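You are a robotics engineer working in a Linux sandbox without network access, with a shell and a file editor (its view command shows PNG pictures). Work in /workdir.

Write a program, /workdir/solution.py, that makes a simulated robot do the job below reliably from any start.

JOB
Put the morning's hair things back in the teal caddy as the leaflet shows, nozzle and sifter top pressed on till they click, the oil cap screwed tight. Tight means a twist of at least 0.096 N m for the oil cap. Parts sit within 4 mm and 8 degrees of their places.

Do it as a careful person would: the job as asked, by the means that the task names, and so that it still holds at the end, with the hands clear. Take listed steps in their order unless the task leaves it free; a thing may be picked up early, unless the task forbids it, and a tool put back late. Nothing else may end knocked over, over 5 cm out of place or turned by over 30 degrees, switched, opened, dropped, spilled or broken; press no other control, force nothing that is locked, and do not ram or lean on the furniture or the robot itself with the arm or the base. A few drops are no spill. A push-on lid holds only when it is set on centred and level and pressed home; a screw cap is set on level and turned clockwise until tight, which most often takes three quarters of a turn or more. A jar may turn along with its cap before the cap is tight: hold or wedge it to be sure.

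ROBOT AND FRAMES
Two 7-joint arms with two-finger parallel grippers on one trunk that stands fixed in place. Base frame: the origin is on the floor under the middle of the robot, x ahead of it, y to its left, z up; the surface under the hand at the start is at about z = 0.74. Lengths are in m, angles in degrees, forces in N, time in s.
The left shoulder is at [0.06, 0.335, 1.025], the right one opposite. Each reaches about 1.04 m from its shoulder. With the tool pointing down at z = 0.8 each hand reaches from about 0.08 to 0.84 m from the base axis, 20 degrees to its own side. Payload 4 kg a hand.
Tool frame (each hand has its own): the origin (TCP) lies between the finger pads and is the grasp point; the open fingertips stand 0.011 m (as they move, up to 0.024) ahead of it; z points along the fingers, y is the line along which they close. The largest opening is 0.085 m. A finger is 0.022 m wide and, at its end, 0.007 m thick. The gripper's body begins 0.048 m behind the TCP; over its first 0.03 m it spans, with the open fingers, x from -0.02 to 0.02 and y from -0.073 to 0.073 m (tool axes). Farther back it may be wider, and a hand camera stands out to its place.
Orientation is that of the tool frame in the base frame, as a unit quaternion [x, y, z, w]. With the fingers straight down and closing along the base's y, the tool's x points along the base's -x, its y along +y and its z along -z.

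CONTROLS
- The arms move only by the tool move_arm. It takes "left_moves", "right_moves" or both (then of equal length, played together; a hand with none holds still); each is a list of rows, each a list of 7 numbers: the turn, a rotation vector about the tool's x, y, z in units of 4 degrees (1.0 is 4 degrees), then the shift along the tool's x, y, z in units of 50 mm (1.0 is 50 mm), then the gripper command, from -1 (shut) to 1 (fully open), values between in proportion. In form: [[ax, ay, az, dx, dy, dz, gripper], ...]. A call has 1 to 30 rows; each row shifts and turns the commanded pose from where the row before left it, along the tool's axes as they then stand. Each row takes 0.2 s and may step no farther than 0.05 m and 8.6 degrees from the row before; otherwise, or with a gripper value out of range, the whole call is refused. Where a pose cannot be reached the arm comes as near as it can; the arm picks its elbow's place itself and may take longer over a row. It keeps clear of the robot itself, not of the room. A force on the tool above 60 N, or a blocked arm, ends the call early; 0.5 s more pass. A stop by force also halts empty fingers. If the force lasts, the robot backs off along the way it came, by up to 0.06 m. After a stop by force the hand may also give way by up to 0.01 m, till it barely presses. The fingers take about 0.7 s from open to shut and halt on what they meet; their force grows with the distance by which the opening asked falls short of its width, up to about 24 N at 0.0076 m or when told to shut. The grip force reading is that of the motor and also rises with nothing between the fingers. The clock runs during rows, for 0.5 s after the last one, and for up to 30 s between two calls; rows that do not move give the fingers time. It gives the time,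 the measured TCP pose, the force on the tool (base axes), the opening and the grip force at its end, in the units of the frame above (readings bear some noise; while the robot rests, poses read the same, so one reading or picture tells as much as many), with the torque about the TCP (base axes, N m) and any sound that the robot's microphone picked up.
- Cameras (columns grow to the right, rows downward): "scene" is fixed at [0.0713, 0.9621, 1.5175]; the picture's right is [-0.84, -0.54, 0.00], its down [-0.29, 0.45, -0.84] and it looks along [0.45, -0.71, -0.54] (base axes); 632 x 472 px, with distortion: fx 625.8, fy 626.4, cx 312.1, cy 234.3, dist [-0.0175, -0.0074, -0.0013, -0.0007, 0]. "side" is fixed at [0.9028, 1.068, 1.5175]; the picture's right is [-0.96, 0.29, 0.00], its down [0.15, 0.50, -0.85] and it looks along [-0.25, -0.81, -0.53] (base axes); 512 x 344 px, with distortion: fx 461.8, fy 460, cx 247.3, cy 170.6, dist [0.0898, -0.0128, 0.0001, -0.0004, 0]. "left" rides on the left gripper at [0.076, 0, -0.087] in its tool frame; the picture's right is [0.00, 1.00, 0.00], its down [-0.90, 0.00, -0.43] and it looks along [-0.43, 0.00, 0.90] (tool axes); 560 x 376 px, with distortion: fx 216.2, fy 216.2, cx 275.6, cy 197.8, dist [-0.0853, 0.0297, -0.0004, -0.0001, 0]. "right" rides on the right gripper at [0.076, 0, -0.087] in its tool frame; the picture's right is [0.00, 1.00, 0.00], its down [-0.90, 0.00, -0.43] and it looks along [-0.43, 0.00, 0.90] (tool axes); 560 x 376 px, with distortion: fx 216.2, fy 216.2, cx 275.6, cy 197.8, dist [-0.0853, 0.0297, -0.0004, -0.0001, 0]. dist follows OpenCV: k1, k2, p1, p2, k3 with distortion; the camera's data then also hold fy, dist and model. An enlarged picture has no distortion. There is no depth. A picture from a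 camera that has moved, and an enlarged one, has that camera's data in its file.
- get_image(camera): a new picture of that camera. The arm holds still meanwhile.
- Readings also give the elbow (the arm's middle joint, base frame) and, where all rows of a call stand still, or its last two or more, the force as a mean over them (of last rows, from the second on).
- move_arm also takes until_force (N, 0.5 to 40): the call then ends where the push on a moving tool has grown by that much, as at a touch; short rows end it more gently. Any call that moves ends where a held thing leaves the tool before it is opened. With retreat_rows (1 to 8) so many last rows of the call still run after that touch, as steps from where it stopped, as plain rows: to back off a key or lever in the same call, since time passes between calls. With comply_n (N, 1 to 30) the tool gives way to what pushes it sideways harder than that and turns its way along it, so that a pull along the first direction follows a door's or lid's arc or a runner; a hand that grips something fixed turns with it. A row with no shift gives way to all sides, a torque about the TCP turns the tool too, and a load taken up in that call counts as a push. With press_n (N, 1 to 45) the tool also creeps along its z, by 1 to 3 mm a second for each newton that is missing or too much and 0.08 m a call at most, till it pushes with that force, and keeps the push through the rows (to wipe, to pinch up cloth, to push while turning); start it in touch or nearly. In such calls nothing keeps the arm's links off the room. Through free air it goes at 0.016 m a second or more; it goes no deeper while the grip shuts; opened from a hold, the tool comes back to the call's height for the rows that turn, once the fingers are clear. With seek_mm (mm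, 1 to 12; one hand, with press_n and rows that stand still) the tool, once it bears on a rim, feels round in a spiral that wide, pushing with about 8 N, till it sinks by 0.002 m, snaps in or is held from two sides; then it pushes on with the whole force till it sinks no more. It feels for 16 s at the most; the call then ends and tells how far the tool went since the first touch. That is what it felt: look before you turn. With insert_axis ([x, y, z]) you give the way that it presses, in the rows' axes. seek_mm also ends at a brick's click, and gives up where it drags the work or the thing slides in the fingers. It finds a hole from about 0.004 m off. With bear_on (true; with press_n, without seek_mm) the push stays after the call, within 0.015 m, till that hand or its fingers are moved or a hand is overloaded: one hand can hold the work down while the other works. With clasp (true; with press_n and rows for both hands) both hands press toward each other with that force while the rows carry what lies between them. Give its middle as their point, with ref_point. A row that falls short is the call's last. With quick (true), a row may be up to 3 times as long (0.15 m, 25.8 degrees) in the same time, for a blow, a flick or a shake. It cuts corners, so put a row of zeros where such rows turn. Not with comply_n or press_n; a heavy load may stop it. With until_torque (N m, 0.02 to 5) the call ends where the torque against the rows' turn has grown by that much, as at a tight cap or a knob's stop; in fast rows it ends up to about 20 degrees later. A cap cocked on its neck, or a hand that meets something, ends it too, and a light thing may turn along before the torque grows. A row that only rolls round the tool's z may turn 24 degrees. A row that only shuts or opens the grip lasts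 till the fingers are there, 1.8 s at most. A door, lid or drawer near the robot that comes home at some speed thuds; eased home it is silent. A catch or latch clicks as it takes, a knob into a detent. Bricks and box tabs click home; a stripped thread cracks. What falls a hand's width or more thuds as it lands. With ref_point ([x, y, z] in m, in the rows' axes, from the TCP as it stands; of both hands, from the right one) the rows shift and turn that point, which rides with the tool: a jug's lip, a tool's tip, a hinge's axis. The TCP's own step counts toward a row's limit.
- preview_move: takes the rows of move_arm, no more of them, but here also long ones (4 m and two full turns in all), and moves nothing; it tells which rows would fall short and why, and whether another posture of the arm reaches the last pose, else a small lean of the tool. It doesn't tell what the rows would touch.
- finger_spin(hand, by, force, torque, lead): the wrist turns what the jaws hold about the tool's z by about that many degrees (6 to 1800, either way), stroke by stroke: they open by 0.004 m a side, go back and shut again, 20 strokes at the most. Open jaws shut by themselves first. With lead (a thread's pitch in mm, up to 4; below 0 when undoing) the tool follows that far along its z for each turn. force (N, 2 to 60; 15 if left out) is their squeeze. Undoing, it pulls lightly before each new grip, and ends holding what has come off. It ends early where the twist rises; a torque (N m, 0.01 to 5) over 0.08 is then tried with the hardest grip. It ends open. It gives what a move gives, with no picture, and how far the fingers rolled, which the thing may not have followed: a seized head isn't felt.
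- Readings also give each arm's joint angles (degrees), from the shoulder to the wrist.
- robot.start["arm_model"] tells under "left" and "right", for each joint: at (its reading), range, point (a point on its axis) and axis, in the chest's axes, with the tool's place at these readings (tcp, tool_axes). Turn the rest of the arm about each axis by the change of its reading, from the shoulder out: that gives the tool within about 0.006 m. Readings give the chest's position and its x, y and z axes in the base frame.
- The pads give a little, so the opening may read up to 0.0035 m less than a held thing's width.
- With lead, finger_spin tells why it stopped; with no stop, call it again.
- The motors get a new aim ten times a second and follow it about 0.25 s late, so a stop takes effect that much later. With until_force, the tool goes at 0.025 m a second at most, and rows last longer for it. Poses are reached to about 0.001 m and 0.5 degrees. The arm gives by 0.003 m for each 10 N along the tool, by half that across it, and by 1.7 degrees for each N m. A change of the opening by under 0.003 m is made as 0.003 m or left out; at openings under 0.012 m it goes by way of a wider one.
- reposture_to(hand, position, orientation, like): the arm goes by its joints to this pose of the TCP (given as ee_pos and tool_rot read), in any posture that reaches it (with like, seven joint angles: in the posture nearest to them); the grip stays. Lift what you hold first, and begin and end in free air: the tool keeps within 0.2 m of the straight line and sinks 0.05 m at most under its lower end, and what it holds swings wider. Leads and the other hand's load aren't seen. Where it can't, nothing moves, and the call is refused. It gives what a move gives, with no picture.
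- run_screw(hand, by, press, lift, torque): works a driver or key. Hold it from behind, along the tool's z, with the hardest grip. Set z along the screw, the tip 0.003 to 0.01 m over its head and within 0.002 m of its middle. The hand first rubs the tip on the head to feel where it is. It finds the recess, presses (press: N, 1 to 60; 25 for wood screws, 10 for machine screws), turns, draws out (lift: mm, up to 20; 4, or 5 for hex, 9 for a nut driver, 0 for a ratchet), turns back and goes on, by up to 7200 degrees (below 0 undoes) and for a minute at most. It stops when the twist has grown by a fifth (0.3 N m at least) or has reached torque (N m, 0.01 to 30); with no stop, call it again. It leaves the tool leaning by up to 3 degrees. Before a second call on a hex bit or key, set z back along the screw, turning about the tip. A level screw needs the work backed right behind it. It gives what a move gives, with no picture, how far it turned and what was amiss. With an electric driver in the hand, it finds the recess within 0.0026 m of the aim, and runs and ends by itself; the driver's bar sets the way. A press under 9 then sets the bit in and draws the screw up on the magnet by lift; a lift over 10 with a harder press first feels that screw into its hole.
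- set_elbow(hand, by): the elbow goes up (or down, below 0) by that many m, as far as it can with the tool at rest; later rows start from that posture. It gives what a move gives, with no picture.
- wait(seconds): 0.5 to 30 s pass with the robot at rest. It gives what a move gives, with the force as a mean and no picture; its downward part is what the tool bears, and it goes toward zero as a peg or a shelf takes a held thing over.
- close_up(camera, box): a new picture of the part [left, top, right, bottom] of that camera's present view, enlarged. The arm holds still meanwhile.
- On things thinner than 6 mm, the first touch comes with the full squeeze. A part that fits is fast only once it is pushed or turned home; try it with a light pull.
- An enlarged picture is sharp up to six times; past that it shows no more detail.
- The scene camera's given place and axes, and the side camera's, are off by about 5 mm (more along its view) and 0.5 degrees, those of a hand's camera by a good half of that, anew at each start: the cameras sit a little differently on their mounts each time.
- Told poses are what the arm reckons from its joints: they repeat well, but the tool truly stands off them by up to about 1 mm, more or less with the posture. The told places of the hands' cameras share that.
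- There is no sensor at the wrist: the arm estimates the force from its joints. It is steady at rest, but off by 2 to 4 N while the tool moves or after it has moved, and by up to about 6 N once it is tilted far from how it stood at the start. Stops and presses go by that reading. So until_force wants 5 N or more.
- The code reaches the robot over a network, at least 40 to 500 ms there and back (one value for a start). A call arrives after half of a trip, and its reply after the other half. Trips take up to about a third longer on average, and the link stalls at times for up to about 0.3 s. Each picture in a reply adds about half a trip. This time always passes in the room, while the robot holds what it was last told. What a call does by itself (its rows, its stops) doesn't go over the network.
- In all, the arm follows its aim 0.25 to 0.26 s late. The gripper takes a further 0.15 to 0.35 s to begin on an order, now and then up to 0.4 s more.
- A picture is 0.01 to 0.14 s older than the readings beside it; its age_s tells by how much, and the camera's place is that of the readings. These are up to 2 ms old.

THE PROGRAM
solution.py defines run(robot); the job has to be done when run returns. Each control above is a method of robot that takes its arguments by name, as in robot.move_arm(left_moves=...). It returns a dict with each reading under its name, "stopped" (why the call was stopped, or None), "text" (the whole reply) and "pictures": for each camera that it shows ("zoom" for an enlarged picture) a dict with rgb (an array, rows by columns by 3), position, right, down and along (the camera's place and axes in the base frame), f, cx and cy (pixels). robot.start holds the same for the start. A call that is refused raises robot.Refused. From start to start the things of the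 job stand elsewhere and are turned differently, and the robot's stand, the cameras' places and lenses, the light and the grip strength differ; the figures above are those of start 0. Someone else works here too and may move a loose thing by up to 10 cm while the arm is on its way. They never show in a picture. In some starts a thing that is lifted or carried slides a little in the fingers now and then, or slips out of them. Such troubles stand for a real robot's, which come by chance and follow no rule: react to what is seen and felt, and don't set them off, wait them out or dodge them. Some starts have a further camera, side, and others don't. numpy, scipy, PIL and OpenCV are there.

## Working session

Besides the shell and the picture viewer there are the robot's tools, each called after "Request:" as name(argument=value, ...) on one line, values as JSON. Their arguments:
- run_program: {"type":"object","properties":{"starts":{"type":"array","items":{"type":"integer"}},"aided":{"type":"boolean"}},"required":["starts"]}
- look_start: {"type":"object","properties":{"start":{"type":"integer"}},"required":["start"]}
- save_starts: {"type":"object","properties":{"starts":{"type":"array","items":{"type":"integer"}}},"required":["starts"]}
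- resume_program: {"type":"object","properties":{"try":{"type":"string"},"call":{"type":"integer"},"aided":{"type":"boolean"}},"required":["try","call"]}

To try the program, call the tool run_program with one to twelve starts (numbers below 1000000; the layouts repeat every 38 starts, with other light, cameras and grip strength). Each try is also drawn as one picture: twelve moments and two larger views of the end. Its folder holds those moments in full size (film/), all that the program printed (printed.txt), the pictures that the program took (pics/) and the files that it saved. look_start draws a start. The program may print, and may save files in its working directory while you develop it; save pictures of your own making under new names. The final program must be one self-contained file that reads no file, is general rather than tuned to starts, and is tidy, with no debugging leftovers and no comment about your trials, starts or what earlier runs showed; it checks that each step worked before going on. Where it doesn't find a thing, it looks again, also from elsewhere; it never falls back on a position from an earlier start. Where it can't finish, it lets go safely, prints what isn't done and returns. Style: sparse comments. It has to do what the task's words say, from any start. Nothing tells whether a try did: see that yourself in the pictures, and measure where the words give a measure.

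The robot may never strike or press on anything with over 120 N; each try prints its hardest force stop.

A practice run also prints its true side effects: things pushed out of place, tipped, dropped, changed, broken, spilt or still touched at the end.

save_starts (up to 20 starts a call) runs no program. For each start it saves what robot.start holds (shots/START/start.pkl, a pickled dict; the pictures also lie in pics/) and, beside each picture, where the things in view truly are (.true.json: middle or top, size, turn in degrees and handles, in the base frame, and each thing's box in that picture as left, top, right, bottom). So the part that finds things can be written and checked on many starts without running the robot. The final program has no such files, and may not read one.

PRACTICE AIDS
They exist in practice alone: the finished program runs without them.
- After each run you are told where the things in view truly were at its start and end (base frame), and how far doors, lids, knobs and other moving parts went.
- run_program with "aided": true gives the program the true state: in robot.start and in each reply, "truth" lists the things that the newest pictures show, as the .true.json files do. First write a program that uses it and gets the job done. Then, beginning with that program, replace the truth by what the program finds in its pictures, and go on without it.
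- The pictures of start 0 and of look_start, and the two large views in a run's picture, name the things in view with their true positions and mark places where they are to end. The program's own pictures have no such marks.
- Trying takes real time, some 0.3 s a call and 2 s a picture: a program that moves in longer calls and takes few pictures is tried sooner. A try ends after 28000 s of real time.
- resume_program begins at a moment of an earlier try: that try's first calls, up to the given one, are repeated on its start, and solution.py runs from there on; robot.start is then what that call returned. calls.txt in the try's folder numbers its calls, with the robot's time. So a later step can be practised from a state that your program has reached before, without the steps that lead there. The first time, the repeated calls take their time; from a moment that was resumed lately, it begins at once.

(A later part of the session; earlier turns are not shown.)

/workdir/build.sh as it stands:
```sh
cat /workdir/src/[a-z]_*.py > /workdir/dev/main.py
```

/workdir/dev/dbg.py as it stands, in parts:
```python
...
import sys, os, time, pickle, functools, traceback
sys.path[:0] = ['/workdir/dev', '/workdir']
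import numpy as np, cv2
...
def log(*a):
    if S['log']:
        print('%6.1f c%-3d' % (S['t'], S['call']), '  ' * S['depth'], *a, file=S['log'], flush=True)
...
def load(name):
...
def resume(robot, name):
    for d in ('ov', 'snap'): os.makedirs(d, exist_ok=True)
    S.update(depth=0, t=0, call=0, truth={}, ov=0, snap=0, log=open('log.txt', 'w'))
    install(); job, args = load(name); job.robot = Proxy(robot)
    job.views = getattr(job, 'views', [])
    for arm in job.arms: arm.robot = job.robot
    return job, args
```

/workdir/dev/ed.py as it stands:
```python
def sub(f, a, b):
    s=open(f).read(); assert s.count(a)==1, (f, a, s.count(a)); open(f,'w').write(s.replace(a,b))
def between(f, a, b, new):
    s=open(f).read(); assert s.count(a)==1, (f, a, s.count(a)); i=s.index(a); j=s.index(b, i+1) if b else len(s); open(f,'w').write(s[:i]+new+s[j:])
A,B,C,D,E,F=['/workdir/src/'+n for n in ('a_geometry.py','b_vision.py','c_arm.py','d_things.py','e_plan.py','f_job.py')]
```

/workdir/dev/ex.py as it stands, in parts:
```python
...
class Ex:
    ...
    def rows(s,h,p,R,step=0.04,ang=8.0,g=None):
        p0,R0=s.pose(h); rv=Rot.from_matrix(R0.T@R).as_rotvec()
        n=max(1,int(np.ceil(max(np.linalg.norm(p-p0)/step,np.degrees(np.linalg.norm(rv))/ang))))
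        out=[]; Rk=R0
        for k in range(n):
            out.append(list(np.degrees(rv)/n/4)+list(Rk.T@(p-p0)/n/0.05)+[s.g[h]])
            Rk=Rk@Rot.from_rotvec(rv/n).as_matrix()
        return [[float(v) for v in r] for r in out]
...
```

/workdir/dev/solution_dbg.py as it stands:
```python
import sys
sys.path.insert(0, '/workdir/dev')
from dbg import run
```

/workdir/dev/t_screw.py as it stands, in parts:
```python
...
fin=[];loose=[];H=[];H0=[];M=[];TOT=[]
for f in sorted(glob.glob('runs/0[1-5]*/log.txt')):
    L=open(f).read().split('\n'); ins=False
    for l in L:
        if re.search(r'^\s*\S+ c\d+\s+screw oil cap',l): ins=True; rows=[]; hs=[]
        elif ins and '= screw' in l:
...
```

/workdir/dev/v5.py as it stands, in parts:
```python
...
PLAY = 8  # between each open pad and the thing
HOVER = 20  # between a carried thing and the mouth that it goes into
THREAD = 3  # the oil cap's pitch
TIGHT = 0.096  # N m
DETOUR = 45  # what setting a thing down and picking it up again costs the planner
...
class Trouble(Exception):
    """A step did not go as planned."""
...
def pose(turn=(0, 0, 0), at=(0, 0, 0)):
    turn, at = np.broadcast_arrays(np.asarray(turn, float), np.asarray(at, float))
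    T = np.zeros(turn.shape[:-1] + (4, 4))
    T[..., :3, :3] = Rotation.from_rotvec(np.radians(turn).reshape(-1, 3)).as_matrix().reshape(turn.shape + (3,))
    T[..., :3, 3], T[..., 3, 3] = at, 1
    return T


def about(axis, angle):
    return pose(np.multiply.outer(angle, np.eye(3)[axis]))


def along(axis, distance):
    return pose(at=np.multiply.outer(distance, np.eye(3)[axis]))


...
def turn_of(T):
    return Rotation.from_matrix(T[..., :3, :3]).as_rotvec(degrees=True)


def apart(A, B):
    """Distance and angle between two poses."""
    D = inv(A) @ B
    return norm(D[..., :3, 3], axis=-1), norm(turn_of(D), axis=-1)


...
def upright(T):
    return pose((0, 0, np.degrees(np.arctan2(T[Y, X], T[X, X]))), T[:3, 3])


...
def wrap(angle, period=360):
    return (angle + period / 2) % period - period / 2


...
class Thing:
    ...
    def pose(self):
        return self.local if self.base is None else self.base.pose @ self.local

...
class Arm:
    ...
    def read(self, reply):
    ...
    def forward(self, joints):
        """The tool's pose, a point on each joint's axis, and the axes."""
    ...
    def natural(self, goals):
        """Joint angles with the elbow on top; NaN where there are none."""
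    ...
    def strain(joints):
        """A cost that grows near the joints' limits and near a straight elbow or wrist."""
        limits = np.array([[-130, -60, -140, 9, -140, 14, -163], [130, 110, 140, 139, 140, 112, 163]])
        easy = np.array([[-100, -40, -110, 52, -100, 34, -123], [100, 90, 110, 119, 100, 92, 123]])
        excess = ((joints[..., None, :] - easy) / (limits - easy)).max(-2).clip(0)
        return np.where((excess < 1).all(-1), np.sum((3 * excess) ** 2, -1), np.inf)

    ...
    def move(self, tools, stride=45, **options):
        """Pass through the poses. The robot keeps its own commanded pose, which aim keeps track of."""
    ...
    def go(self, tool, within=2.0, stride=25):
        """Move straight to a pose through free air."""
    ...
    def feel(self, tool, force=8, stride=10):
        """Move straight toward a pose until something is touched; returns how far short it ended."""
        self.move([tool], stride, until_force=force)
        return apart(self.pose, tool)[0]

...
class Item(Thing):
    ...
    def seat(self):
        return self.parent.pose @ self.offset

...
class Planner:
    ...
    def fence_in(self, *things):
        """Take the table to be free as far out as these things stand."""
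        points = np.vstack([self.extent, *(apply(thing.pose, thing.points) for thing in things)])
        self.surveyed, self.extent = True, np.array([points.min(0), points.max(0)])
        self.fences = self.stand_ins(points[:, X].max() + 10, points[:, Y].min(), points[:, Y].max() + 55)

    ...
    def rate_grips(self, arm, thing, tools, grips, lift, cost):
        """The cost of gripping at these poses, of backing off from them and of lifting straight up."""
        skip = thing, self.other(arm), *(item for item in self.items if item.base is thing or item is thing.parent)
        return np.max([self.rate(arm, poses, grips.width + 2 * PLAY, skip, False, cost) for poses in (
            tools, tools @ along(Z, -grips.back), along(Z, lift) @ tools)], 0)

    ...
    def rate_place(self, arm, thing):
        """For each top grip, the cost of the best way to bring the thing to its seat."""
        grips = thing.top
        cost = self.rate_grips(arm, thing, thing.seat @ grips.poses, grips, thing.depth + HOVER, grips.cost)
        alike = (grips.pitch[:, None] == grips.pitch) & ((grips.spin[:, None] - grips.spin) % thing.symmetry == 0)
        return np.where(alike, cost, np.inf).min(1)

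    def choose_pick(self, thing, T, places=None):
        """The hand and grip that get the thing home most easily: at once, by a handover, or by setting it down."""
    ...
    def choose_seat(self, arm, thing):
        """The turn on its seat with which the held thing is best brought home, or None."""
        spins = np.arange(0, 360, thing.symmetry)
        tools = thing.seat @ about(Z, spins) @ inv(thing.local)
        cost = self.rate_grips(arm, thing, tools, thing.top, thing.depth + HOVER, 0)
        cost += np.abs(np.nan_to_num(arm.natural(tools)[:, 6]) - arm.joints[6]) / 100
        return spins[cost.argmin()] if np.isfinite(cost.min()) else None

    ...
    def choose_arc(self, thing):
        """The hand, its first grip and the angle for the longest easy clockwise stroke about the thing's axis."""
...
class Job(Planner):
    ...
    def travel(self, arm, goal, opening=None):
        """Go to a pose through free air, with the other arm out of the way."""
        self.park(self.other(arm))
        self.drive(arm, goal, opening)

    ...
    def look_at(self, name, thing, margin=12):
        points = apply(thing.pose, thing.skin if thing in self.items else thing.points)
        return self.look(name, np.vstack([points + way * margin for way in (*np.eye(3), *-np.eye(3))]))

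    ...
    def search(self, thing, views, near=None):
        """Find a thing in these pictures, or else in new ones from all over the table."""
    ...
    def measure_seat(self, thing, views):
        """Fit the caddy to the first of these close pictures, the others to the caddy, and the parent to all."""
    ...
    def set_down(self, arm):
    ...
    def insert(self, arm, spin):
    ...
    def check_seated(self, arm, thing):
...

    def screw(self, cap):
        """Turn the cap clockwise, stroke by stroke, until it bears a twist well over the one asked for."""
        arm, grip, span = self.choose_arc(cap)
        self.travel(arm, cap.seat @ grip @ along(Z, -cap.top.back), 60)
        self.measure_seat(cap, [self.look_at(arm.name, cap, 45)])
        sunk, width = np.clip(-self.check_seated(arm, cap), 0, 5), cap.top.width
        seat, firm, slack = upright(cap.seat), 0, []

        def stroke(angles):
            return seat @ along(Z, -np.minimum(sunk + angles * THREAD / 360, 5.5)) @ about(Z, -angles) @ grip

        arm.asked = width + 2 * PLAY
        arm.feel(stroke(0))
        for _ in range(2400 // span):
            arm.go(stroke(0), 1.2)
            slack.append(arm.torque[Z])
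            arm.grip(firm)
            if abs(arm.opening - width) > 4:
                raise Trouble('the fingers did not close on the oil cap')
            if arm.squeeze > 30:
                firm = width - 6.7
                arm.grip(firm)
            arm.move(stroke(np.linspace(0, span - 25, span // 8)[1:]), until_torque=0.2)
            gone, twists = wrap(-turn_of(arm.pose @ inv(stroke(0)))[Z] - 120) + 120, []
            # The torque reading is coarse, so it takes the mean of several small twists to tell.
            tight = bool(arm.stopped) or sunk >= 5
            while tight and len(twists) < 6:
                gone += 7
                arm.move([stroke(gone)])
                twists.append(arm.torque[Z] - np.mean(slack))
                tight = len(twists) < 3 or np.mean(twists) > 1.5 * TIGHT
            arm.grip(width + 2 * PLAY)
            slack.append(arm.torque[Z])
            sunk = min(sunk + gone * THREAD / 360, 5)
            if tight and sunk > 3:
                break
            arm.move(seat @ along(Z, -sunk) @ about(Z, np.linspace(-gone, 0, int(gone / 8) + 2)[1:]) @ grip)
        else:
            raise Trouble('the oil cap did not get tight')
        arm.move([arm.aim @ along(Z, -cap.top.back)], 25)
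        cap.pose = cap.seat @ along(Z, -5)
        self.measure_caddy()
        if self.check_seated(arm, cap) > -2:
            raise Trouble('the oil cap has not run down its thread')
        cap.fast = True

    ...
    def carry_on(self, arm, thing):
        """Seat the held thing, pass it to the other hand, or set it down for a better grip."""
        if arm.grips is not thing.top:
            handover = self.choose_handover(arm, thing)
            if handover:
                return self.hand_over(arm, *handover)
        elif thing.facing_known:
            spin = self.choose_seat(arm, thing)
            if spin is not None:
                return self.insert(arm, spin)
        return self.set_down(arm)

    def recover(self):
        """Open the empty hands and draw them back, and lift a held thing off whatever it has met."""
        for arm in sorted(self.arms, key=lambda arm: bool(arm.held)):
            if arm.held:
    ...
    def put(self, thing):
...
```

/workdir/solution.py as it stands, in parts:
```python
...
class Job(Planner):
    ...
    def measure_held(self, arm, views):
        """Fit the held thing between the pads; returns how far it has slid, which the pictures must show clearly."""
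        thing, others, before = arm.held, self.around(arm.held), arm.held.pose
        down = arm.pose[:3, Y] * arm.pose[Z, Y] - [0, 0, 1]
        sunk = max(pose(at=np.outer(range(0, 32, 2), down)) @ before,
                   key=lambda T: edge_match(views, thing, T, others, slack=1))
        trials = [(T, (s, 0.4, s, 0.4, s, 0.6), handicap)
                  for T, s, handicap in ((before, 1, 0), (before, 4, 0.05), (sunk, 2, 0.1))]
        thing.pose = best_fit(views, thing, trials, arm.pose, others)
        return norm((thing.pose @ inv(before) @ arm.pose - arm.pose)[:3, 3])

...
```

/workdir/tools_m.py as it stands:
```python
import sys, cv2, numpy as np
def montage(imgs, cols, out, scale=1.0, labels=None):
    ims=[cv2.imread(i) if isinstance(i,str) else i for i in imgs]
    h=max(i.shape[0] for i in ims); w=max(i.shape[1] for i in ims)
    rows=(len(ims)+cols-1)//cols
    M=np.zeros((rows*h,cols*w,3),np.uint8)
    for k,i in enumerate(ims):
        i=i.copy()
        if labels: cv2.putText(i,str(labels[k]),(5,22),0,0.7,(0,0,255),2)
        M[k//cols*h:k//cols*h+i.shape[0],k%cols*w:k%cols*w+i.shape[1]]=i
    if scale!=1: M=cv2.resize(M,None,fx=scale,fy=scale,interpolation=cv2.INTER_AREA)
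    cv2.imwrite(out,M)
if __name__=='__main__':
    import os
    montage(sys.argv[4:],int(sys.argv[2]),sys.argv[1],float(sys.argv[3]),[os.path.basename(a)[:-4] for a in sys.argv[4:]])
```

```bash
cd /workdir; cat > dev/t_screw2.py <<'EOF'
import glob,re,sys,numpy as np
sys.path[:0]=['/workdir/dev']
import dbg
from dbg import *
job,_=dbg.load(sorted(glob.glob('runs/052_start2042/snap/*'))[3]); arms={a.name:a for a in job.arms}
out=[]
for f in sorted(glob.glob('runs/0[1-5]*/log.txt')):
    ins=False
    for l in open(f):
        if re.search(r'^\s*\S+ c\d+\s+screw oil cap',l): ins=True; rows=[]
        elif ins and '= screw' in l:
            ins=False; tot=0; marks=[]; tz=[]
            for a,b in zip(rows,rows[1:]):
                if a[0]<33 and b[0]<33:
                    g=wrap(-turn_of(b[2]@inv(a[2]))[2]-120)+120; tot+=g
                    if b[3]: marks.append(int(tot))
                    tz.append(b[1])
            if tot>300: out.append((int(tot),marks,f[5:18]))
        elif ins and 'raised' in l: ins=False
        elif ins:
            m=re.search(r'move_arm (left|right).* o=([\d.]+) .*Tz=(-?[\d.]+) q=\[([^\]]*)\]',l)
            if m: rows.append((float(m[2]),float(m[3]),arms[m[1]].forward(np.array(m[4].split(),float))[0],'STOP' in l and 'torque' in l))
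print(' '.join('%d%s'%(t,str(m).replace(' ','')) for t,m,_ in sorted(out)))
print([o for o in out if o[0]<735])
EOF
python dev/t_screw2.py
```

```text
723[239,359,456] 725[703] 727[225,707] 728[198,708] 728[418,708] 730[563,708] 735[184,396,713] 735[267,507,688,714] 735[713] 736[714] 738[25,412,716] 738[717] 739[30,73,458,514,608,718] 739[718] 741[202,719] 743[595,722] 745[402,723] 746[154,338,407,628,674,725] 746[194,725] 746[312,376,656,725] 746[431,724] 747[129,247,534,725] 747[201,726] 747[215,325,370,726] 747[235,639,726] 747[727] 748[687,727] 749[194,728] 749[607,671,707] 749[729] 751[44,163,193,240,335,375,488,569,648,711] 752[113,306,362,711] 753[449,711] 756[233,593,714] 756[320,379,715] 756[675,715] 757[580,736] 757[715] 757[736] 758[103,711,737] 759[256,472,685,717] 760[718] 761[204,719] 762[721] 763[721] 765[7,400,724] 765[724] 766[544,723] 767[6,479,726] 768[138,725] 768[232,360,727] 768[712,747] 775[361,393,461,733] 779[86,337,738] 795[724,752]
[(725, [703], '015_start31/l'), (728, [418, 708], '017_start11/l'), (723, [239, 359, 456], '019_start24/l'), (730, [563, 708], '020_start30/l'), (727, [225, 707], '022_start46/l'), (728, [198, 708], '022_start60/l')]
```

```bash
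cd /workdir; grep -n "choose_pick\|choose_seat\|choose_arc" runs/052_start2038/log.txt | grep -A1 "cap" | cut -c1-150 | head -12; cat > dev/t_far.py <<'EOF'
import glob,re,sys,numpy as np
sys.path[:0]=['/workdir/dev']
import dbg
from dbg import *
L=[l for l in open('runs/052_start2038/log.txt') if 'choose_seat' in l and 'snap/' in l]
for l in L:
    job,args=dbg.load('runs/052_start2038/'+re.search(r'snap/\S+',l)[0]); arm,th=args
    print(th.name, 'seat',th.seat[:3,3], 'extent',job.extent[:,0])
    for a in job.arms:
        c=job.rate_place(a,th); print('  ',a.name,[(int(p),round(float(c[th.top.pitch==p].min()),0)) for p in np.unique(th.top.pitch)])
EOF
python dev/t_far.py 2>&1 | head -30
```

```text
718: 265.2 c183            choose_pick oil cap [584.6 297.4 740. ] snap/058_choose_pick.pkl
719: 265.2 c183            = choose_pick (17.81,left,Grips,[-2.9 -5.1 45.8]) cpu 0.3
732: 268.5 c187            choose_pick oil cap [584.  298.4 740.1] snap/061_choose_pick.pkl
733: 268.5 c187            = choose_pick (17.58,left,Grips,[-2.9 -5.1 45.8]) cpu 0.2
765: 280.1 c197          choose_seat left oil cap snap/064_choose_seat.pkl
766: 280.1 c197          = choose_seat 225 cpu 0.0
831: 316.1 c228          choose_arc oil cap snap/070_choose_arc.pkl
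832: 316.1 c228          = choose_arc (right,[-5.1  2.9 45.8],75) cpu 0.1
oil bottle seat [784.3  27.1 754. ] extent [400.  826.7]
   left [(-32, inf), (-24, 10.0), (-16, 12.0), (-8, inf), (0, inf), (8, inf), (16, 8.0), (24, 8.0), (32, 13.0)]
   right [(-32, inf), (-24, 13.0), (-16, inf), (-8, inf), (0, inf), (8, inf), (16, inf), (24, 9.0), (32, 13.0)]
oil bottle seat [784.3  27.1 754. ] extent [400.  826.7]
   left [(-32, inf), (-24, 10.0), (-16, 12.0), (-8, inf), (0, inf), (8, inf), (16, 64.0), (24, 48.0), (32, 39.0)]
   right [(-32, inf), (-24, 13.0), (-16, inf), (-8, inf), (0, inf), (8, inf), (16, inf), (24, 9.0), (32, 13.0)]
nozzle seat [784.4  27.7 856.2] extent [400. 867.]
   left [(-32, 13.0), (-24, 9.0), (-16, 15.0), (-8, inf), (0, inf), (8, inf), (16, 14.0), (24, 11.0), (32, 15.0)]
   right [(-32, 14.0), (-24, 13.0), (-16, inf), (-8, inf), (0, inf), (8, inf), (16, inf), (24, 8.0), (32, 13.0)]
oil cap seat [784.6  27.2 850.3] extent [400. 867.]
   left [(-32, 16.0), (-24, 12.0), (-16, inf), (-8, inf), (0, inf), (8, inf), (16, 22.0), (24, 14.0), (32, 18.0)]
   right [(-32, 17.0), (-24, 16.0), (-16, inf), (-8, inf), (0, inf), (8, inf), (16, inf), (24, 11.0), (32, 16.0)]
powder shaker seat [773.  191.  754.4] extent [400. 867.]
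   left [(-32, 13.0), (-24, 7.0), (-16, 4.0), (-8, 5.0), (0, inf), (8, 6.0), (16, 5.0), (24, 8.0), (32, 13.0)]
   right [(-32, inf), (-24, inf), (-16, inf), (-8, inf), (0, inf), (8, inf), (16, inf), (24, inf), (32, 19.0)]
sifter top seat [772.4 191.  860.1] extent [400. 867.]
   left [(-32, 13.0), (-24, 7.0), (-16, 4.0), (-8, 6.0), (0, inf), (8, 6.0), (16, 5.0), (24, 8.0), (32, 13.0)]
   right [(-32, 30.0), (-24, inf), (-16, inf), (-8, inf), (0, inf), (8, inf), (16, inf), (24, inf), (32, 19.0)]
hair band jar seat [782.1 109.3 754. ] extent [400. 867.]
   left [(-32, inf), (-24, inf), (-16, inf), (-8, 16.0), (0, inf), (8, 14.0), (16, inf), (24, inf), (32, inf)]
   right [(-32, inf), (-24, inf), (-16, inf), (-8, inf), (0, inf), (8, inf), (16, inf), (24, inf), (32, inf)]
hairbrush seat [709.7  59.3 754.5] extent [400. 867.]
   left [(-32, 13.0), (-24, 9.0), (-16, 7.0), (-8, 8.0), (0, inf), (8, 21.0), (16, 31.0), (24, 29.0), (32, 27.0)]
   right [(-32, 14.0), (-24, 10.0), (-16, 12.0), (-8, inf), (0, inf), (8, inf), (16, 8.0), (24, 8.0), (32, 13.0)]
comb seat [703.3 148.8 753.8] extent [400. 867.]
   left [(-32, 13.0), (-24, 7.0), (-16, 4.0), (-8, 3.0), (0, 5.0), (8, 3.0), (16, 4.0), (24, 16.0), (32, 21.0)]
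   right [(-32, inf), (-24, inf), (-16, inf), (-8, inf), (0, inf), (8, inf), (16, inf), (24, inf), (32, inf)]
```

View /workdir/runs/050_start2038/film.png

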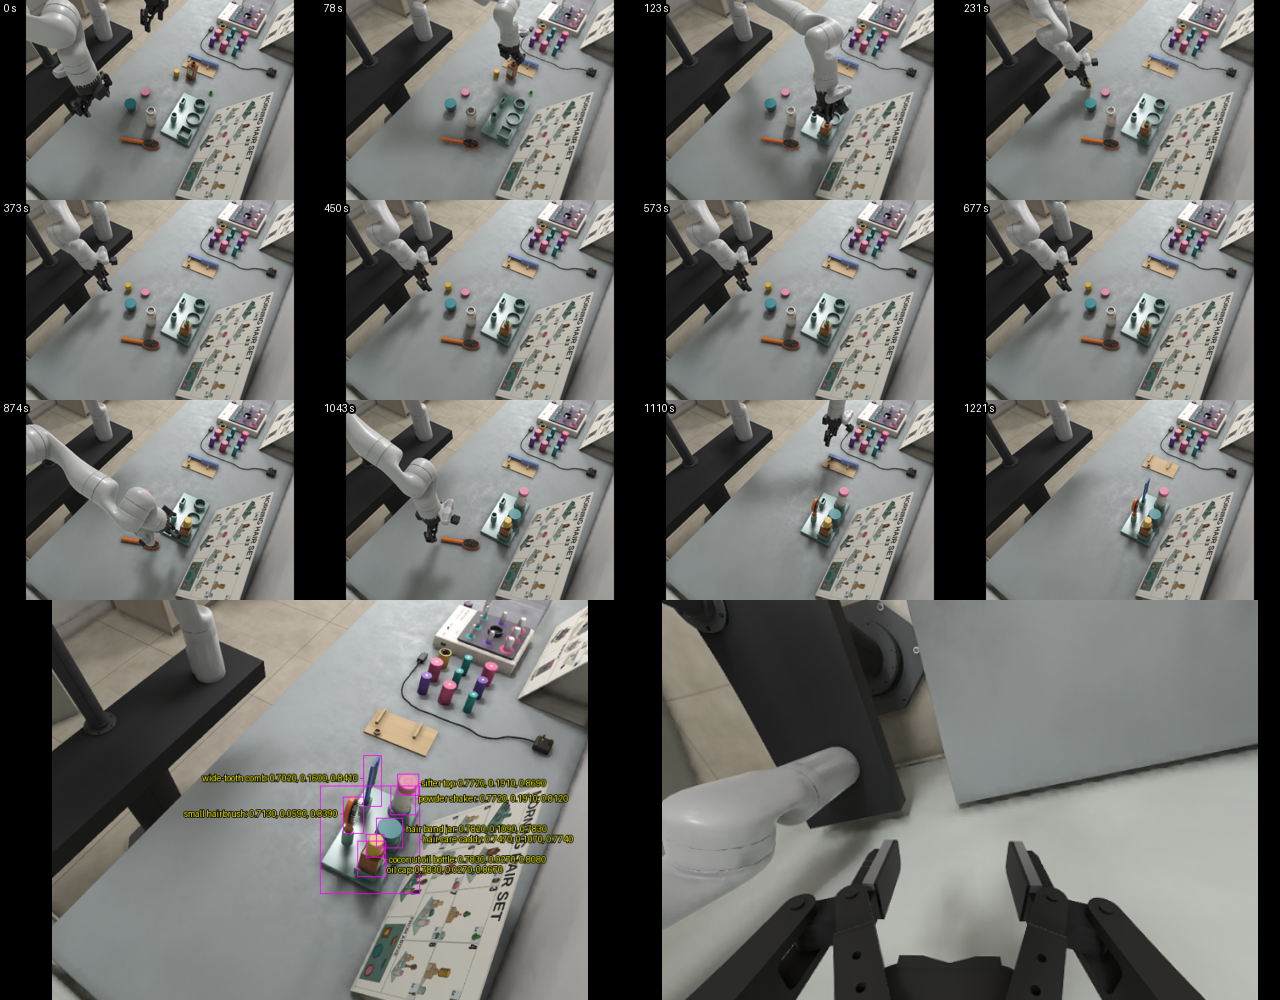

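```bash
cd /workdir; cat > dev/t_far2.py <<'EOF'
import glob,re,sys,numpy as np
sys.path[:0]=['/workdir/dev']
import dbg
from dbg import *
job,args=dbg.load('runs/052_start2038/snap/058_choose_pick.pkl'); cap=args[0]
job.extent[1,0]=826.7; job.fence_in(); job.shunned=[]
for a in job.arms:
    c=job.rate_place(a,cap); print('  ',a.name,[(int(p),round(float(c[cap.top.pitch==p].min()),0)) for p in np.unique(cap.top.pitch)])
rng=np.random.default_rng(0)
for at in (584,298),(430,130),(460,130),(430,100):
    cap.base=None; cap.local=pose(at=(*at,740))
    cost,arm,g,grip=job.choose_pick(cap,cap.pose); k=np.argmin(np.abs(g.poses-grip).sum((1,2)))
    res=[]
    for i in range(8):
        cap.base=arm; arm.held=cap; cap.local=pose((0,rng.normal()*2,0),(rng.normal(),0,rng.normal()))@inv(grip); res.append(job.choose_seat(arm,cap) is not None)
    arm.held=None
    print(at,round(cost,1),arm.name,g.pitch[k],g.spin[k],np.mean(res))
EOF
python dev/t_far2.py; cd runs/050_start2038/pics; ls *.png | awk -F_ '$1>150 && $1<260' | tr '\n' ' '
```

```text
   left [(-32, 16.0), (-24, 12.0), (-16, inf), (-8, inf), (0, inf), (8, inf), (16, 11.0), (24, 10.0), (32, 16.0)]
   right [(-32, 17.0), (-24, 16.0), (-16, inf), (-8, inf), (0, inf), (8, inf), (16, inf), (24, 11.0), (32, 16.0)]
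(584, 298) 12.2 left 16 75 0.5
(430, 130) 13.3 left 16 60 0.5
(460, 130) 19.0 left 16 30 0.625
(430, 100) 13.5 left 16 60 0.75
154_left.png 155_scene.png 156_zoom.png 158_zoom.png 166_zoom.png 167_zoom.png 168_zoom.png 170_zoom.png 171_zoom.png 172_zoom.png 175_zoom.png 176_zoom.png 177_zoom.png 181_zoom.png 182_zoom.png 183_zoom.png 184_zoom.png 185_zoom.png 186_zoom.png 190_zoom.png 191_zoom.png 192_zoom.png 197_left.png 198_scene.png 199_zoom.png 201_zoom.png 207_zoom.png 208_zoom.png 209_zoom.png 211_zoom.png 212_zoom.png 213_zoom.png 215_zoom.png 216_zoom.png 217_zoom.png 223_left.png 224_scene.png 225_zoom.png 227_zoom.png 233_zoom.png 234_zoom.png 235_zoom.png 236_zoom.png 237_zoom.png 238_zoom.png 241_zoom.png 242_zoom.png 243_zoom.png 248_left.png 249_scene.png 250_zoom.png 252_zoom.png 258_zoom.png 259_zoom.png 
```

```bash
cd /workdir; cat > tmp/p.py <<'EOF'
from ed import *
sub(A,"THREAD = 3  # the oil cap's pitch\n","THREAD, FULL_RUN = 3, 720  # the oil cap's pitch, and the turn that takes it down the whole thread\n")
between(F,"    def screw(self, cap):","        arm.move([arm.aim @ along(Z, -cap.top.back)], 25)",'''    def screw(self, cap):
        """Turn the cap clockwise, stroke by stroke, down its thread and until it bears well over the twist asked."""
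        arm, grip, span = self.choose_arc(cap)
        self.travel(arm, cap.seat @ grip @ along(Z, -cap.top.back), 60)
        self.measure_seat(cap, [self.look_at(arm.name, cap, 45)])
        turned = np.clip(-self.check_seated(arm, cap) - 1, 0, 4) * 360 / THREAD
        seat, width, firm, slack = upright(cap.seat), cap.top.width, 0, []

        def stroke(angles):
            return seat @ along(Z, -np.minimum((turned + angles) * THREAD / 360, 5.5)) @ about(Z, -angles) @ grip

        arm.asked = width + 2 * PLAY
        arm.feel(stroke(0))
        for _ in range(60):
            arm.go(stroke(0), 1.2)
            slack.append(arm.torque[Z])
            arm.grip(firm)
            if abs(arm.opening - width) > 4:
                raise Trouble('the fingers did not close on the oil cap')
            if arm.squeeze > 30:
                firm = width - 6.7
                arm.grip(firm)
            arc = np.clip(FULL_RUN - turned, 8, span - 25)
            arm.move(stroke(np.linspace(0, arc, int(arc / 8) + 2)[1:]), until_torque=0.2)
            gone, twists = wrap(-turn_of(arm.pose @ inv(stroke(0)))[Z] - 120) + 120, []
            # The torque reading drifts, so it counts only at the thread's end, and as the mean of several twists.
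            tight = turned + gone > FULL_RUN - 15
            while tight and len(twists) < 6:
                gone += 7
                arm.move([stroke(gone)])
                twists.append(arm.torque[Z] - np.mean(slack))
                tight = len(twists) < 3 or np.mean(twists) > 1.5 * TIGHT
            arm.grip(width + 2 * PLAY)
            slack.append(arm.torque[Z])
            if tight:
                break
            arm.move(stroke(np.linspace(gone, 0, int(abs(gone) / 8) + 2)[1:]))
            turned += gone
        else:
            raise Trouble('the oil cap did not get tight')
''')
sub(F,"if self.check_seated(arm, cap) > -2:","if self.check_seated(arm, cap) > -3:")
sub(E,'''        grips = thing.top
        cost = self.rate_grips(arm, thing, thing.seat @ grips.poses, grips, thing.depth + HOVER, grips.cost)
''','''        grips = thing.top
        tools, lift = thing.seat @ grips.poses, thing.depth + HOVER
        cost = self.rate_grips(arm, thing, tools, grips, lift, grips.cost)
        # A grip that is only just in reach is lost if the thing shifts between the pads.
        cost += 15 * np.isinf(arm.strain(arm.natural(along(Z, lift + 30) @ tools)))
''')
sub(F,'''                return self.insert(arm, spin)
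        return self.set_down(arm)
''','''                return self.insert(arm, spin)
            grips = thing.top
            used = np.sum(apart(inv(thing.local), grips.poses), 0).argmin()
            grips.cost = grips.cost + 6 * (grips.pitch == grips.pitch[used])
        return self.set_down(arm)
''')
EOF
PYTHONPATH=dev:$PYTHONPATH python tmp/p.py; sh build.sh; awk 'length>120' dev/main.py; diff dev/v5.py dev/main.py | grep -c '^[<>]'; grep -n -A3 "did not get tight" dev/main.py; python dev/t_far2.py; cd runs/051_start2046/pics; ls *.png | tail -62 | tr '\n' ' '
```

```text
35
1851:            raise Trouble('the oil cap did not get tight')
1852-        arm.move([arm.aim @ along(Z, -cap.top.back)], 25)
1853-        cap.pose = cap.seat @ along(Z, -5)
1854-        self.measure_caddy()
   left [(-32, 16.0), (-24, 12.0), (-16, inf), (-8, inf), (0, inf), (8, inf), (16, 26.0), (24, 10.0), (32, 16.0)]
   right [(-32, 17.0), (-24, 16.0), (-16, inf), (-8, inf), (0, inf), (8, inf), (16, inf), (24, 11.0), (32, 16.0)]
(584, 298) 15.6 left 24 90 1.0
(430, 130) 17.2 left 24 75 1.0
(460, 130) 19.2 left -24 150 1.0
(430, 100) 17.1 left 24 75 1.0
363_zoom.png 365_zoom.png 366_zoom.png 367_zoom.png 369_left.png 370_scene.png 371_zoom.png 373_zoom.png 379_zoom.png 380_zoom.png 381_zoom.png 383_zoom.png 384_zoom.png 385_zoom.png 390_zoom.png 398_zoom.png 399_zoom.png 403_zoom.png 404_zoom.png 405_zoom.png 408_zoom.png 409_zoom.png 410_zoom.png 420_zoom.png 421_zoom.png 422_zoom.png 426_zoom.png 427_zoom.png 428_zoom.png 429_zoom.png 431_zoom.png 432_zoom.png 433_zoom.png 434_zoom.png 448_zoom.png 449_zoom.png 450_zoom.png 451_zoom.png 455_zoom.png 456_zoom.png 457_zoom.png 458_zoom.png 460_zoom.png 461_zoom.png 462_zoom.png 463_zoom.png 475_zoom.png 476_zoom.png 477_zoom.png 478_zoom.png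 482_zoom.png 483_zoom.png 484_zoom.png 485_zoom.png 487_zoom.png 488_zoom.png 489_zoom.png 490_zoom.png 495_zoom.png 499_zoom.png 500_zoom.png 501_zoom.png 
```

```bash
cd /workdir/runs/051_start2046/pics; python ../../../tools_m.py ../../../tmp/c46.png 4 0.6 390_zoom.png 399_zoom.png 408_zoom.png 420_zoom.png 431_zoom.png 432_zoom.png 433_zoom.png 434_zoom.png 460_zoom.png 463_zoom.png 487_zoom.png 490_zoom.png
```

```text
(no output)
```

View /workdir/tmp/c46.png

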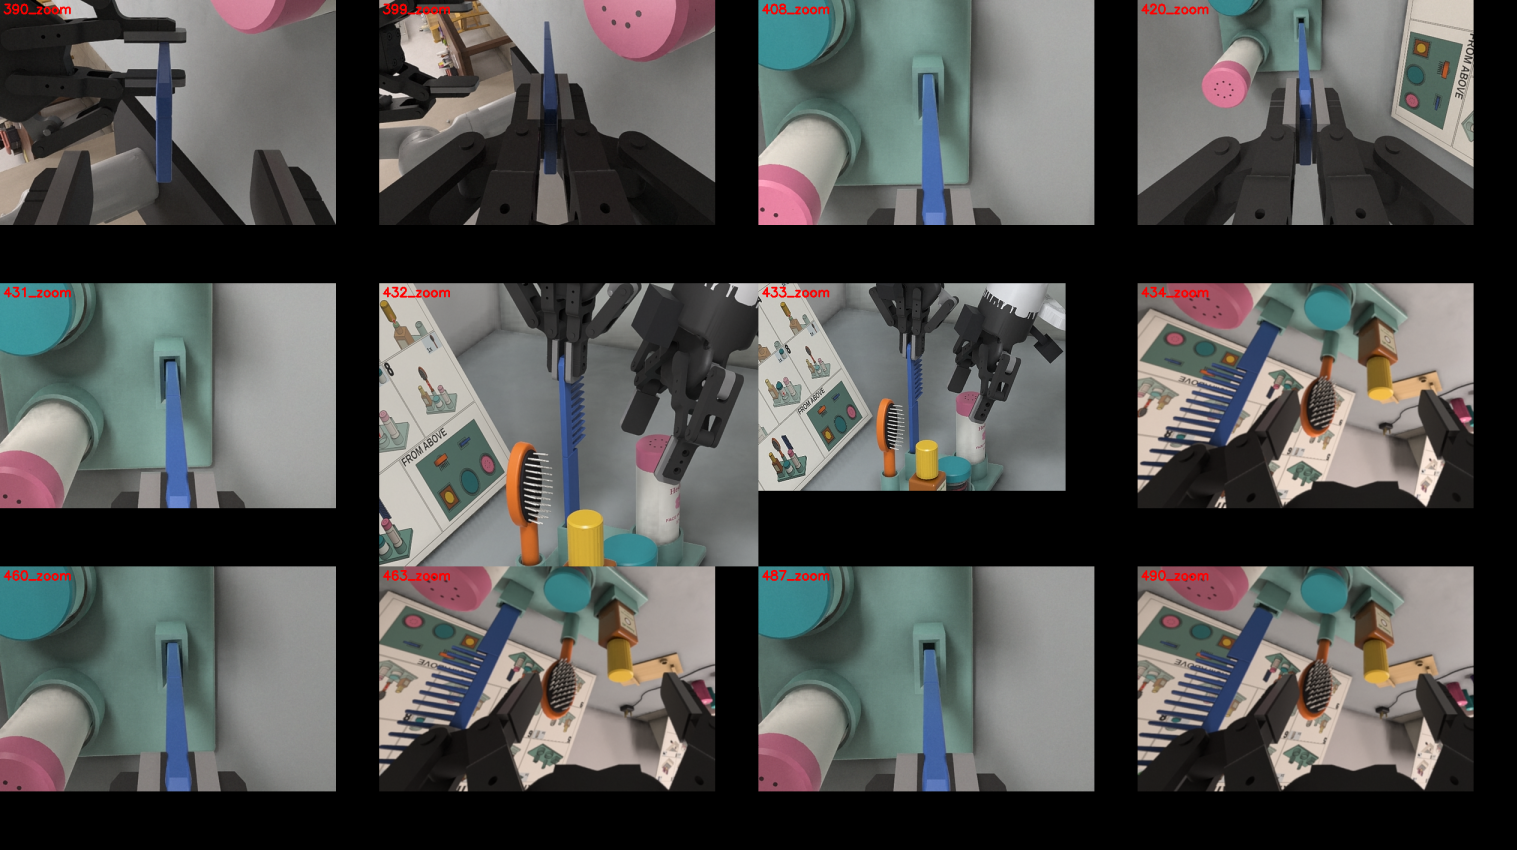

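```bash
cd /workdir; cat > tmp/p.py <<'EOF'
from ed import *
sub(F,'''        trials = [(T, (s, 0.4, s, 0.4, s, 0.6), handicap)
                  for T, s, handicap in ((before, 1, 0), (before, 4, 0.05), (sunk, 2, 0.1))]
''','''        starts = [(before, 1, 0), (before, 4, 0.05), (sunk, 2, 0.1)]
        if thing.misses:
            starts += [(T, 1, 0) for T in arm.pose @ about(Y, [-4, -2, 2, 4]) @ thing.local]
        trials = [(T, (s, 0.4, s, 0.4, s, 0.6), handicap) for T, s, handicap in starts]
''')
EOF
PYTHONPATH=dev:$PYTHONPATH python tmp/p.py; sh build.sh; cp dev/solution_dbg.py solution.py; cat dev/solution_off.py; cat dev/off.json
```

```text
import sys, json
sys.path[:0] = ['/workdir/dev']
import dbg, main
from dbg import *
def run(robot):
    cfg = json.load(open('/workdir/dev/off.json')); c = cfg.pop(0); json.dump(cfg, open('/workdir/dev/off.json', 'w'))
    job, args = dbg.resume(robot, '/workdir/runs/' + c['snap'])
    th = args[0] if isinstance(args[0], Thing) else args[0].held
    for arm in job.arms: arm.read(robot.start)
    lower, offs = Job.lower, [c.get('off', [0, 0])]
    Job.lower = staticmethod(lambda arm, tool: lower(arm, pose(at=[*(offs.pop() if offs else (0, 0)), 0]) @ tool))
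    if c.get('skip'):
        snap_in, n = Arm.snap_in, [1]
        Arm.snap_in = lambda s: n.pop() if n else snap_in(s)
    try: job.put(th)
    except Trouble as e: print('Giving up', e)
    tr = S['truth']
    print(c, th.placed, th.fast, [(tr[N[x.name]]['centre'], tr[N[x.name]]['tilt']) for x in (th, th.parent)])
    print(' | '.join(l.split('>')[1].split('->')[0].split('insert_axis')[0][-12:].strip() + ('S' if 'seek_mm' in l else '') + (' SNAP' if 'snap' in l else '') for l in open('log.txt') if 'press_n' in l and 'press_n=3' not in l))
[]
```

Request:
run_program(starts=[2046,2038,2042])

```text
start 2046: the program ran to its end; ended at 528 s after 394 calls; force stops 0; side effects: none; picture: runs/054_start2046/film.png
truly, at the start (base frame, m): hair care caddy middle [0.573, 0.07, 0.774], turned -90.0 degrees; coconut oil bottle middle [0.701, 0.173, 0.794], turned 130.0 degrees; powder shaker middle [0.701, 0.042, 0.798], turned -34.0 degrees; hair band jar middle [0.438, 0.105, 0.769], turned 98.0 degrees; small hairbrush middle [0.638, -0.196, 0.752], turned -103.0 degrees; wide-tooth comb middle [0.674, 0.404, 0.759], turned -113.0 degrees; dripper nozzle middle [0.434, 0.174, 0.754], turned -42.0 degrees; oil cap middle [0.444, 0.296, 0.762], turned -129.0 degrees; sifter top middle [0.502, -0.121, 0.75], turned -112.0 degrees; caddy leaflet middle [0.858, 0.072, 0.873], turned -91.0 degrees
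truly, at the end (base frame, m): hair care caddy middle [0.573, 0.07, 0.774], turned -90.0 degrees; coconut oil bottle middle [0.543, 0.152, 0.808], turned 88.0 degrees; powder shaker middle [0.542, -0.012, 0.812], turned -90.0 degrees; hair band jar middle [0.539, 0.07, 0.783], turned 97.0 degrees; small hairbrush middle [0.61, 0.115, 0.839], turned -90.0 degrees; wide-tooth comb middle [0.615, 0.014, 0.841], turned -91.0 degrees; dripper nozzle middle [0.543, 0.152, 0.869], turned -22.0 degrees; oil cap middle [0.543, 0.152, 0.867], turned -147.0 degrees; sifter top middle [0.542, -0.012, 0.869], turned -98.0 degrees
Everything is back in the caddy.
sim 528 s, real 1202 s, calls 394

start 2038: the program ran to its end; ended at 694 s after 477 calls; force stops 0; side effects: none; picture: runs/054_start2038/film.png
truly, at the start (base frame, m): hair care caddy middle [0.747, 0.107, 0.774], turned 94.0 degrees; coconut oil bottle middle [0.65, 0.336, 0.794], turned 170.0 degrees; powder shaker middle [0.629, 0.0, 0.798], turned 86.0 degrees; hair band jar middle [0.509, 0.007, 0.769], turned -107.0 degrees; small hairbrush middle [0.642, -0.104, 0.752], turned -67.0 degrees; wide-tooth comb middle [0.657, 0.454, 0.759], turned -86.0 degrees; dripper nozzle middle [0.784, 0.293, 0.754], turned 97.0 degrees; oil cap middle [0.582, 0.298, 0.762], turned 74.0 degrees; sifter top middle [0.513, 0.116, 0.75], turned 88.0 degrees; wooden rest middle [0.658, 0.431, 0.748], turned -86.0 degrees
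truly, at the end (base frame, m): hair care caddy middle [0.747, 0.107, 0.774], turned 94.0 degrees; coconut oil bottle middle [0.783, 0.027, 0.808], turned 94.0 degrees; powder shaker middle [0.771, 0.192, 0.812], turned 94.0 degrees; hair band jar middle [0.782, 0.109, 0.783], turned -87.0 degrees; small hairbrush middle [0.713, 0.06, 0.839], turned 96.0 degrees; wide-tooth comb middle [0.702, 0.16, 0.841], turned 94.0 degrees; oil cap middle [0.783, 0.027, 0.867], turned 109.0 degrees; sifter top middle [0.771, 0.192, 0.869], turned 152.0 degrees
Trouble: the comb slipped out of the fingers.
Everything is back in the caddy.
sim 694 s, real 1513 s, calls 477

start 2042: the program ran to its end; ended at 568 s after 436 calls; force stops 0; side effects: none; picture: runs/054_start2042/film.png
truly, at the start (base frame, m): hair care caddy middle [0.66, -0.018, 0.774], turned -97.0 degrees; coconut oil bottle middle [0.514, 0.149, 0.794], turned 0.0 degrees; powder shaker middle [0.814, 0.077, 0.798], turned -14.0 degrees; hair band jar middle [0.504, -0.078, 0.769], turned 178.0 degrees; small hairbrush middle [0.723, -0.261, 0.752], turned -70.0 degrees; wide-tooth comb middle [0.683, 0.353, 0.759], turned -98.0 degrees; dripper nozzle middle [0.721, 0.147, 0.754], turned -81.0 degrees; oil cap middle [0.478, 0.073, 0.762], turned -124.0 degrees; sifter top middle [0.703, -0.397, 0.75], turned 29.0 degrees; wooden rest middle [0.679, 0.331, 0.748], turned -98.0 degrees; medium heated roller middle [0.638, 0.51, 0.771], turned 90.0 degrees; large heated roller middle [0.708, 0.51, 0.771], turned 90.0 degrees; heater lead middle [0.731, 0.475, 0.743]
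truly, at the end (base frame, m): hair care caddy middle [0.66, -0.018, 0.774], turned -97.0 degrees; coconut oil bottle middle [0.641, 0.067, 0.808], turned -99.0 degrees; powder shaker middle [0.621, -0.095, 0.812], turned -97.0 degrees; hair band jar middle [0.627, -0.014, 0.783], turned 155.0 degrees; small hairbrush middle [0.704, 0.022, 0.839], turned -97.0 degrees; wide-tooth comb middle [0.696, -0.077, 0.841], turned -97.0 degrees; oil cap middle [0.641, 0.067, 0.867], turned -118.0 degrees; sifter top middle [0.621, -0.095, 0.869], turned 66.0 degrees
Trouble: the powder shaker slid in the fingers.
Everything is back in the caddy.
sim 568 s, real 1265 s, calls 436
```

```bash
cd /workdir; for s in 2046 2038 2042; do awk '/ screw oil/,/= screw/' runs/054_start$s/log.txt | grep move_arm | sed -E 's/.*_moves=([0-9]+)( until_torque)?.* o=([0-9]+).*Tz=(-?[0-9.]+) q=[^]]*\] ?(STOP)?.*/\1,o\3,\4\5/' | tail -12 | tr '\n' ' '; echo; done; python dev/t_screw2.py | head -1 | tr ' ' '\n' | wc -l; grep -n "choose_seat.*comb" runs/054_start2046/log.txt | cut -c1-120; grep -n -B3 "choose_seat.*comb" runs/054_start2046/log.txt | head -4 | cut -c1-80
cat > dev/solution_tilt.py <<'EOF'
import sys, json
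sys.path[:0] = ['/workdir/dev']
import dbg, main
from dbg import *
def run(robot):
    cfg = json.load(open('/workdir/dev/off.json')); c = cfg.pop(0); json.dump(cfg, open('/workdir/dev/off.json', 'w'))
    job, args = dbg.resume(robot, '/workdir/runs/' + c['snap'])
    th = args[0].held; arm = args[0]
    for a in job.arms: a.read(robot.start)
    good = th.local.copy(); th.local = about(Y, c['tilt']) @ th.local
    mh = Job.measure_held
    def m(self, a, views):
        r = mh(self, a, views) if th.misses else 0
        if th.misses: print('views', len(views), 'foot off', (th.local - good)[:3, 3].round(1))
        return r
    Job.measure_held = m
    try: job.put(th)
    except Trouble as e: print('Giving up', e)
    print(c['tilt'], th.placed, th.misses)
EOF
```

```text
1,o45,-0.01 22,o45,-0.02 1,o29,-0.02 5,o29,-0.02 1,o29,0.08 1,o29,0.01 1,o28,0.29 1,o29,0.21 1,o29,0.08 1,o29,0.01 1,o45,-0.08 2,o45,-0.17 
1,o45,-0.38 9,o45,-0.26 1,o29,-0.09 9,o29,0.14 1,o29,0.06 1,o28,0.12 1,o29,0.17 1,o29,0.33 1,o29,0.10 1,o29,0.10 1,o45,-0.12 2,o45,-0.28 
1,o45,0.14 7,o45,0.06 1,o29,0.06 12,o29,0.15 1,o29,0.35 1,o28,0.29 1,o28,0.57 1,o29,0.30 1,o29,0.24 1,o29,0.20 1,o45,-0.09 2,o45,0.01 
58
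1269: 498.7 c372          choose_seat right comb snap/119_choose_seat.pkl
1266- 498.7 c372      = advance False cpu 3.2 
1267- 498.7 c372      advance comb 
1268- 498.7 c372        carry_on right comb 
1269: 498.7 c372          choose_seat right comb snap/119_choose_seat.pkl
```

```bash
cd /workdir; cp dev/solution_tilt.py solution.py; python - <<'EOF'
import json
json.dump([{'snap':'054_start2046/snap/119_choose_seat.pkl','tilt':t} for t in (3,-3)],open('dev/off.json','w'))
EOF
```

```text
(no output)
```

Request:
resume_program(try="054_start2046", call=372)

```text
start 2046: the program ran to its end; ended at 550 s after 34 calls; force stops 0; side effects: none; picture: runs/055_start2046/film.png
truly, at the start (base frame, m): hair care caddy middle [0.573, 0.07, 0.774], turned -90.0 degrees; coconut oil bottle middle [0.701, 0.173, 0.794], turned 130.0 degrees; powder shaker middle [0.701, 0.042, 0.798], turned -34.0 degrees; hair band jar middle [0.438, 0.105, 0.769], turned 98.0 degrees; small hairbrush middle [0.638, -0.196, 0.752], turned -103.0 degrees; wide-tooth comb middle [0.674, 0.404, 0.759], turned -113.0 degrees; dripper nozzle middle [0.434, 0.174, 0.754], turned -42.0 degrees; oil cap middle [0.444, 0.296, 0.762], turned -129.0 degrees; sifter top middle [0.502, -0.121, 0.75], turned -112.0 degrees; caddy leaflet middle [0.858, 0.072, 0.873], turned -91.0 degrees
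truly, at the end (base frame, m): hair care caddy middle [0.573, 0.07, 0.774], turned -90.0 degrees; coconut oil bottle middle [0.543, 0.152, 0.808], turned 88.0 degrees; powder shaker middle [0.542, -0.012, 0.812], turned -90.0 degrees; hair band jar middle [0.539, 0.07, 0.783], turned 97.0 degrees; small hairbrush middle [0.61, 0.115, 0.839], turned -90.0 degrees; wide-tooth comb middle [0.615, 0.014, 0.841], turned -91.0 degrees; dripper nozzle middle [0.543, 0.152, 0.869], turned -22.0 degrees; oil cap middle [0.543, 0.152, 0.867], turned -147.0 degrees; sifter top middle [0.542, -0.012, 0.869], turned -98.0 degrees; caddy leaflet middle [0.858, 0.072, 0.873], turned -91.0 degrees; wooden rest middle [0.665, 0.383, 0.748], turned -113.0 degrees
Trouble: the comb did not go in.
views 3 foot off [-5.6 -0.5  0.6]
views 4 foot off [-3.8 -0.4  1.1]
views 4 foot off [-3.9 -0.5  1.4]
3 True 1
```

Request:
resume_program(try="054_start2046", call=372)

```text
start 2046: the program ran to its end; ended at 550 s after 34 calls; force stops 0; side effects: none; picture: runs/056_start2046/film.png
truly, at the start (base frame, m): hair care caddy middle [0.573, 0.07, 0.774], turned -90.0 degrees; coconut oil bottle middle [0.701, 0.173, 0.794], turned 130.0 degrees; powder shaker middle [0.701, 0.042, 0.798], turned -34.0 degrees; hair band jar middle [0.438, 0.105, 0.769], turned 98.0 degrees; small hairbrush middle [0.638, -0.196, 0.752], turned -103.0 degrees; wide-tooth comb middle [0.674, 0.404, 0.759], turned -113.0 degrees; dripper nozzle middle [0.434, 0.174, 0.754], turned -42.0 degrees; oil cap middle [0.444, 0.296, 0.762], turned -129.0 degrees; sifter top middle [0.502, -0.121, 0.75], turned -112.0 degrees; caddy leaflet middle [0.858, 0.072, 0.873], turned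 -91.0 degrees
truly, at the end (base frame, m): hair care caddy middle [0.573, 0.07, 0.774], turned -90.0 degrees; coconut oil bottle middle [0.543, 0.152, 0.808], turned 88.0 degrees; powder shaker middle [0.542, -0.012, 0.812], turned -90.0 degrees; hair band jar middle [0.539, 0.07, 0.783], turned 97.0 degrees; small hairbrush middle [0.61, 0.115, 0.839], turned -90.0 degrees; wide-tooth comb middle [0.615, 0.016, 0.841], turned -90.0 degrees; oil cap middle [0.543, 0.152, 0.867], turned -147.0 degrees; sifter top middle [0.542, -0.012, 0.869], turned -98.0 degrees; caddy leaflet middle [0.858, 0.072, 0.873], turned -91.0 degrees; wooden rest middle [0.665, 0.383, 0.748], turned -113.0 degrees
Trouble: the comb did not go in.
views 3 foot off [-1.1  0.3  0.4]
views 4 foot off [-0.2 -0.1  0.8]
views 4 foot off [-0.1 -0.3  2.1]
-3 True 1
```

```bash
cd /workdir; cp dev/main.py solution.py; cp dev/main.py dev/v6.py; awk 'length>120' solution.py | wc -l; grep -c "dbg\|/workdir" solution.py
```

```text
0
0
```

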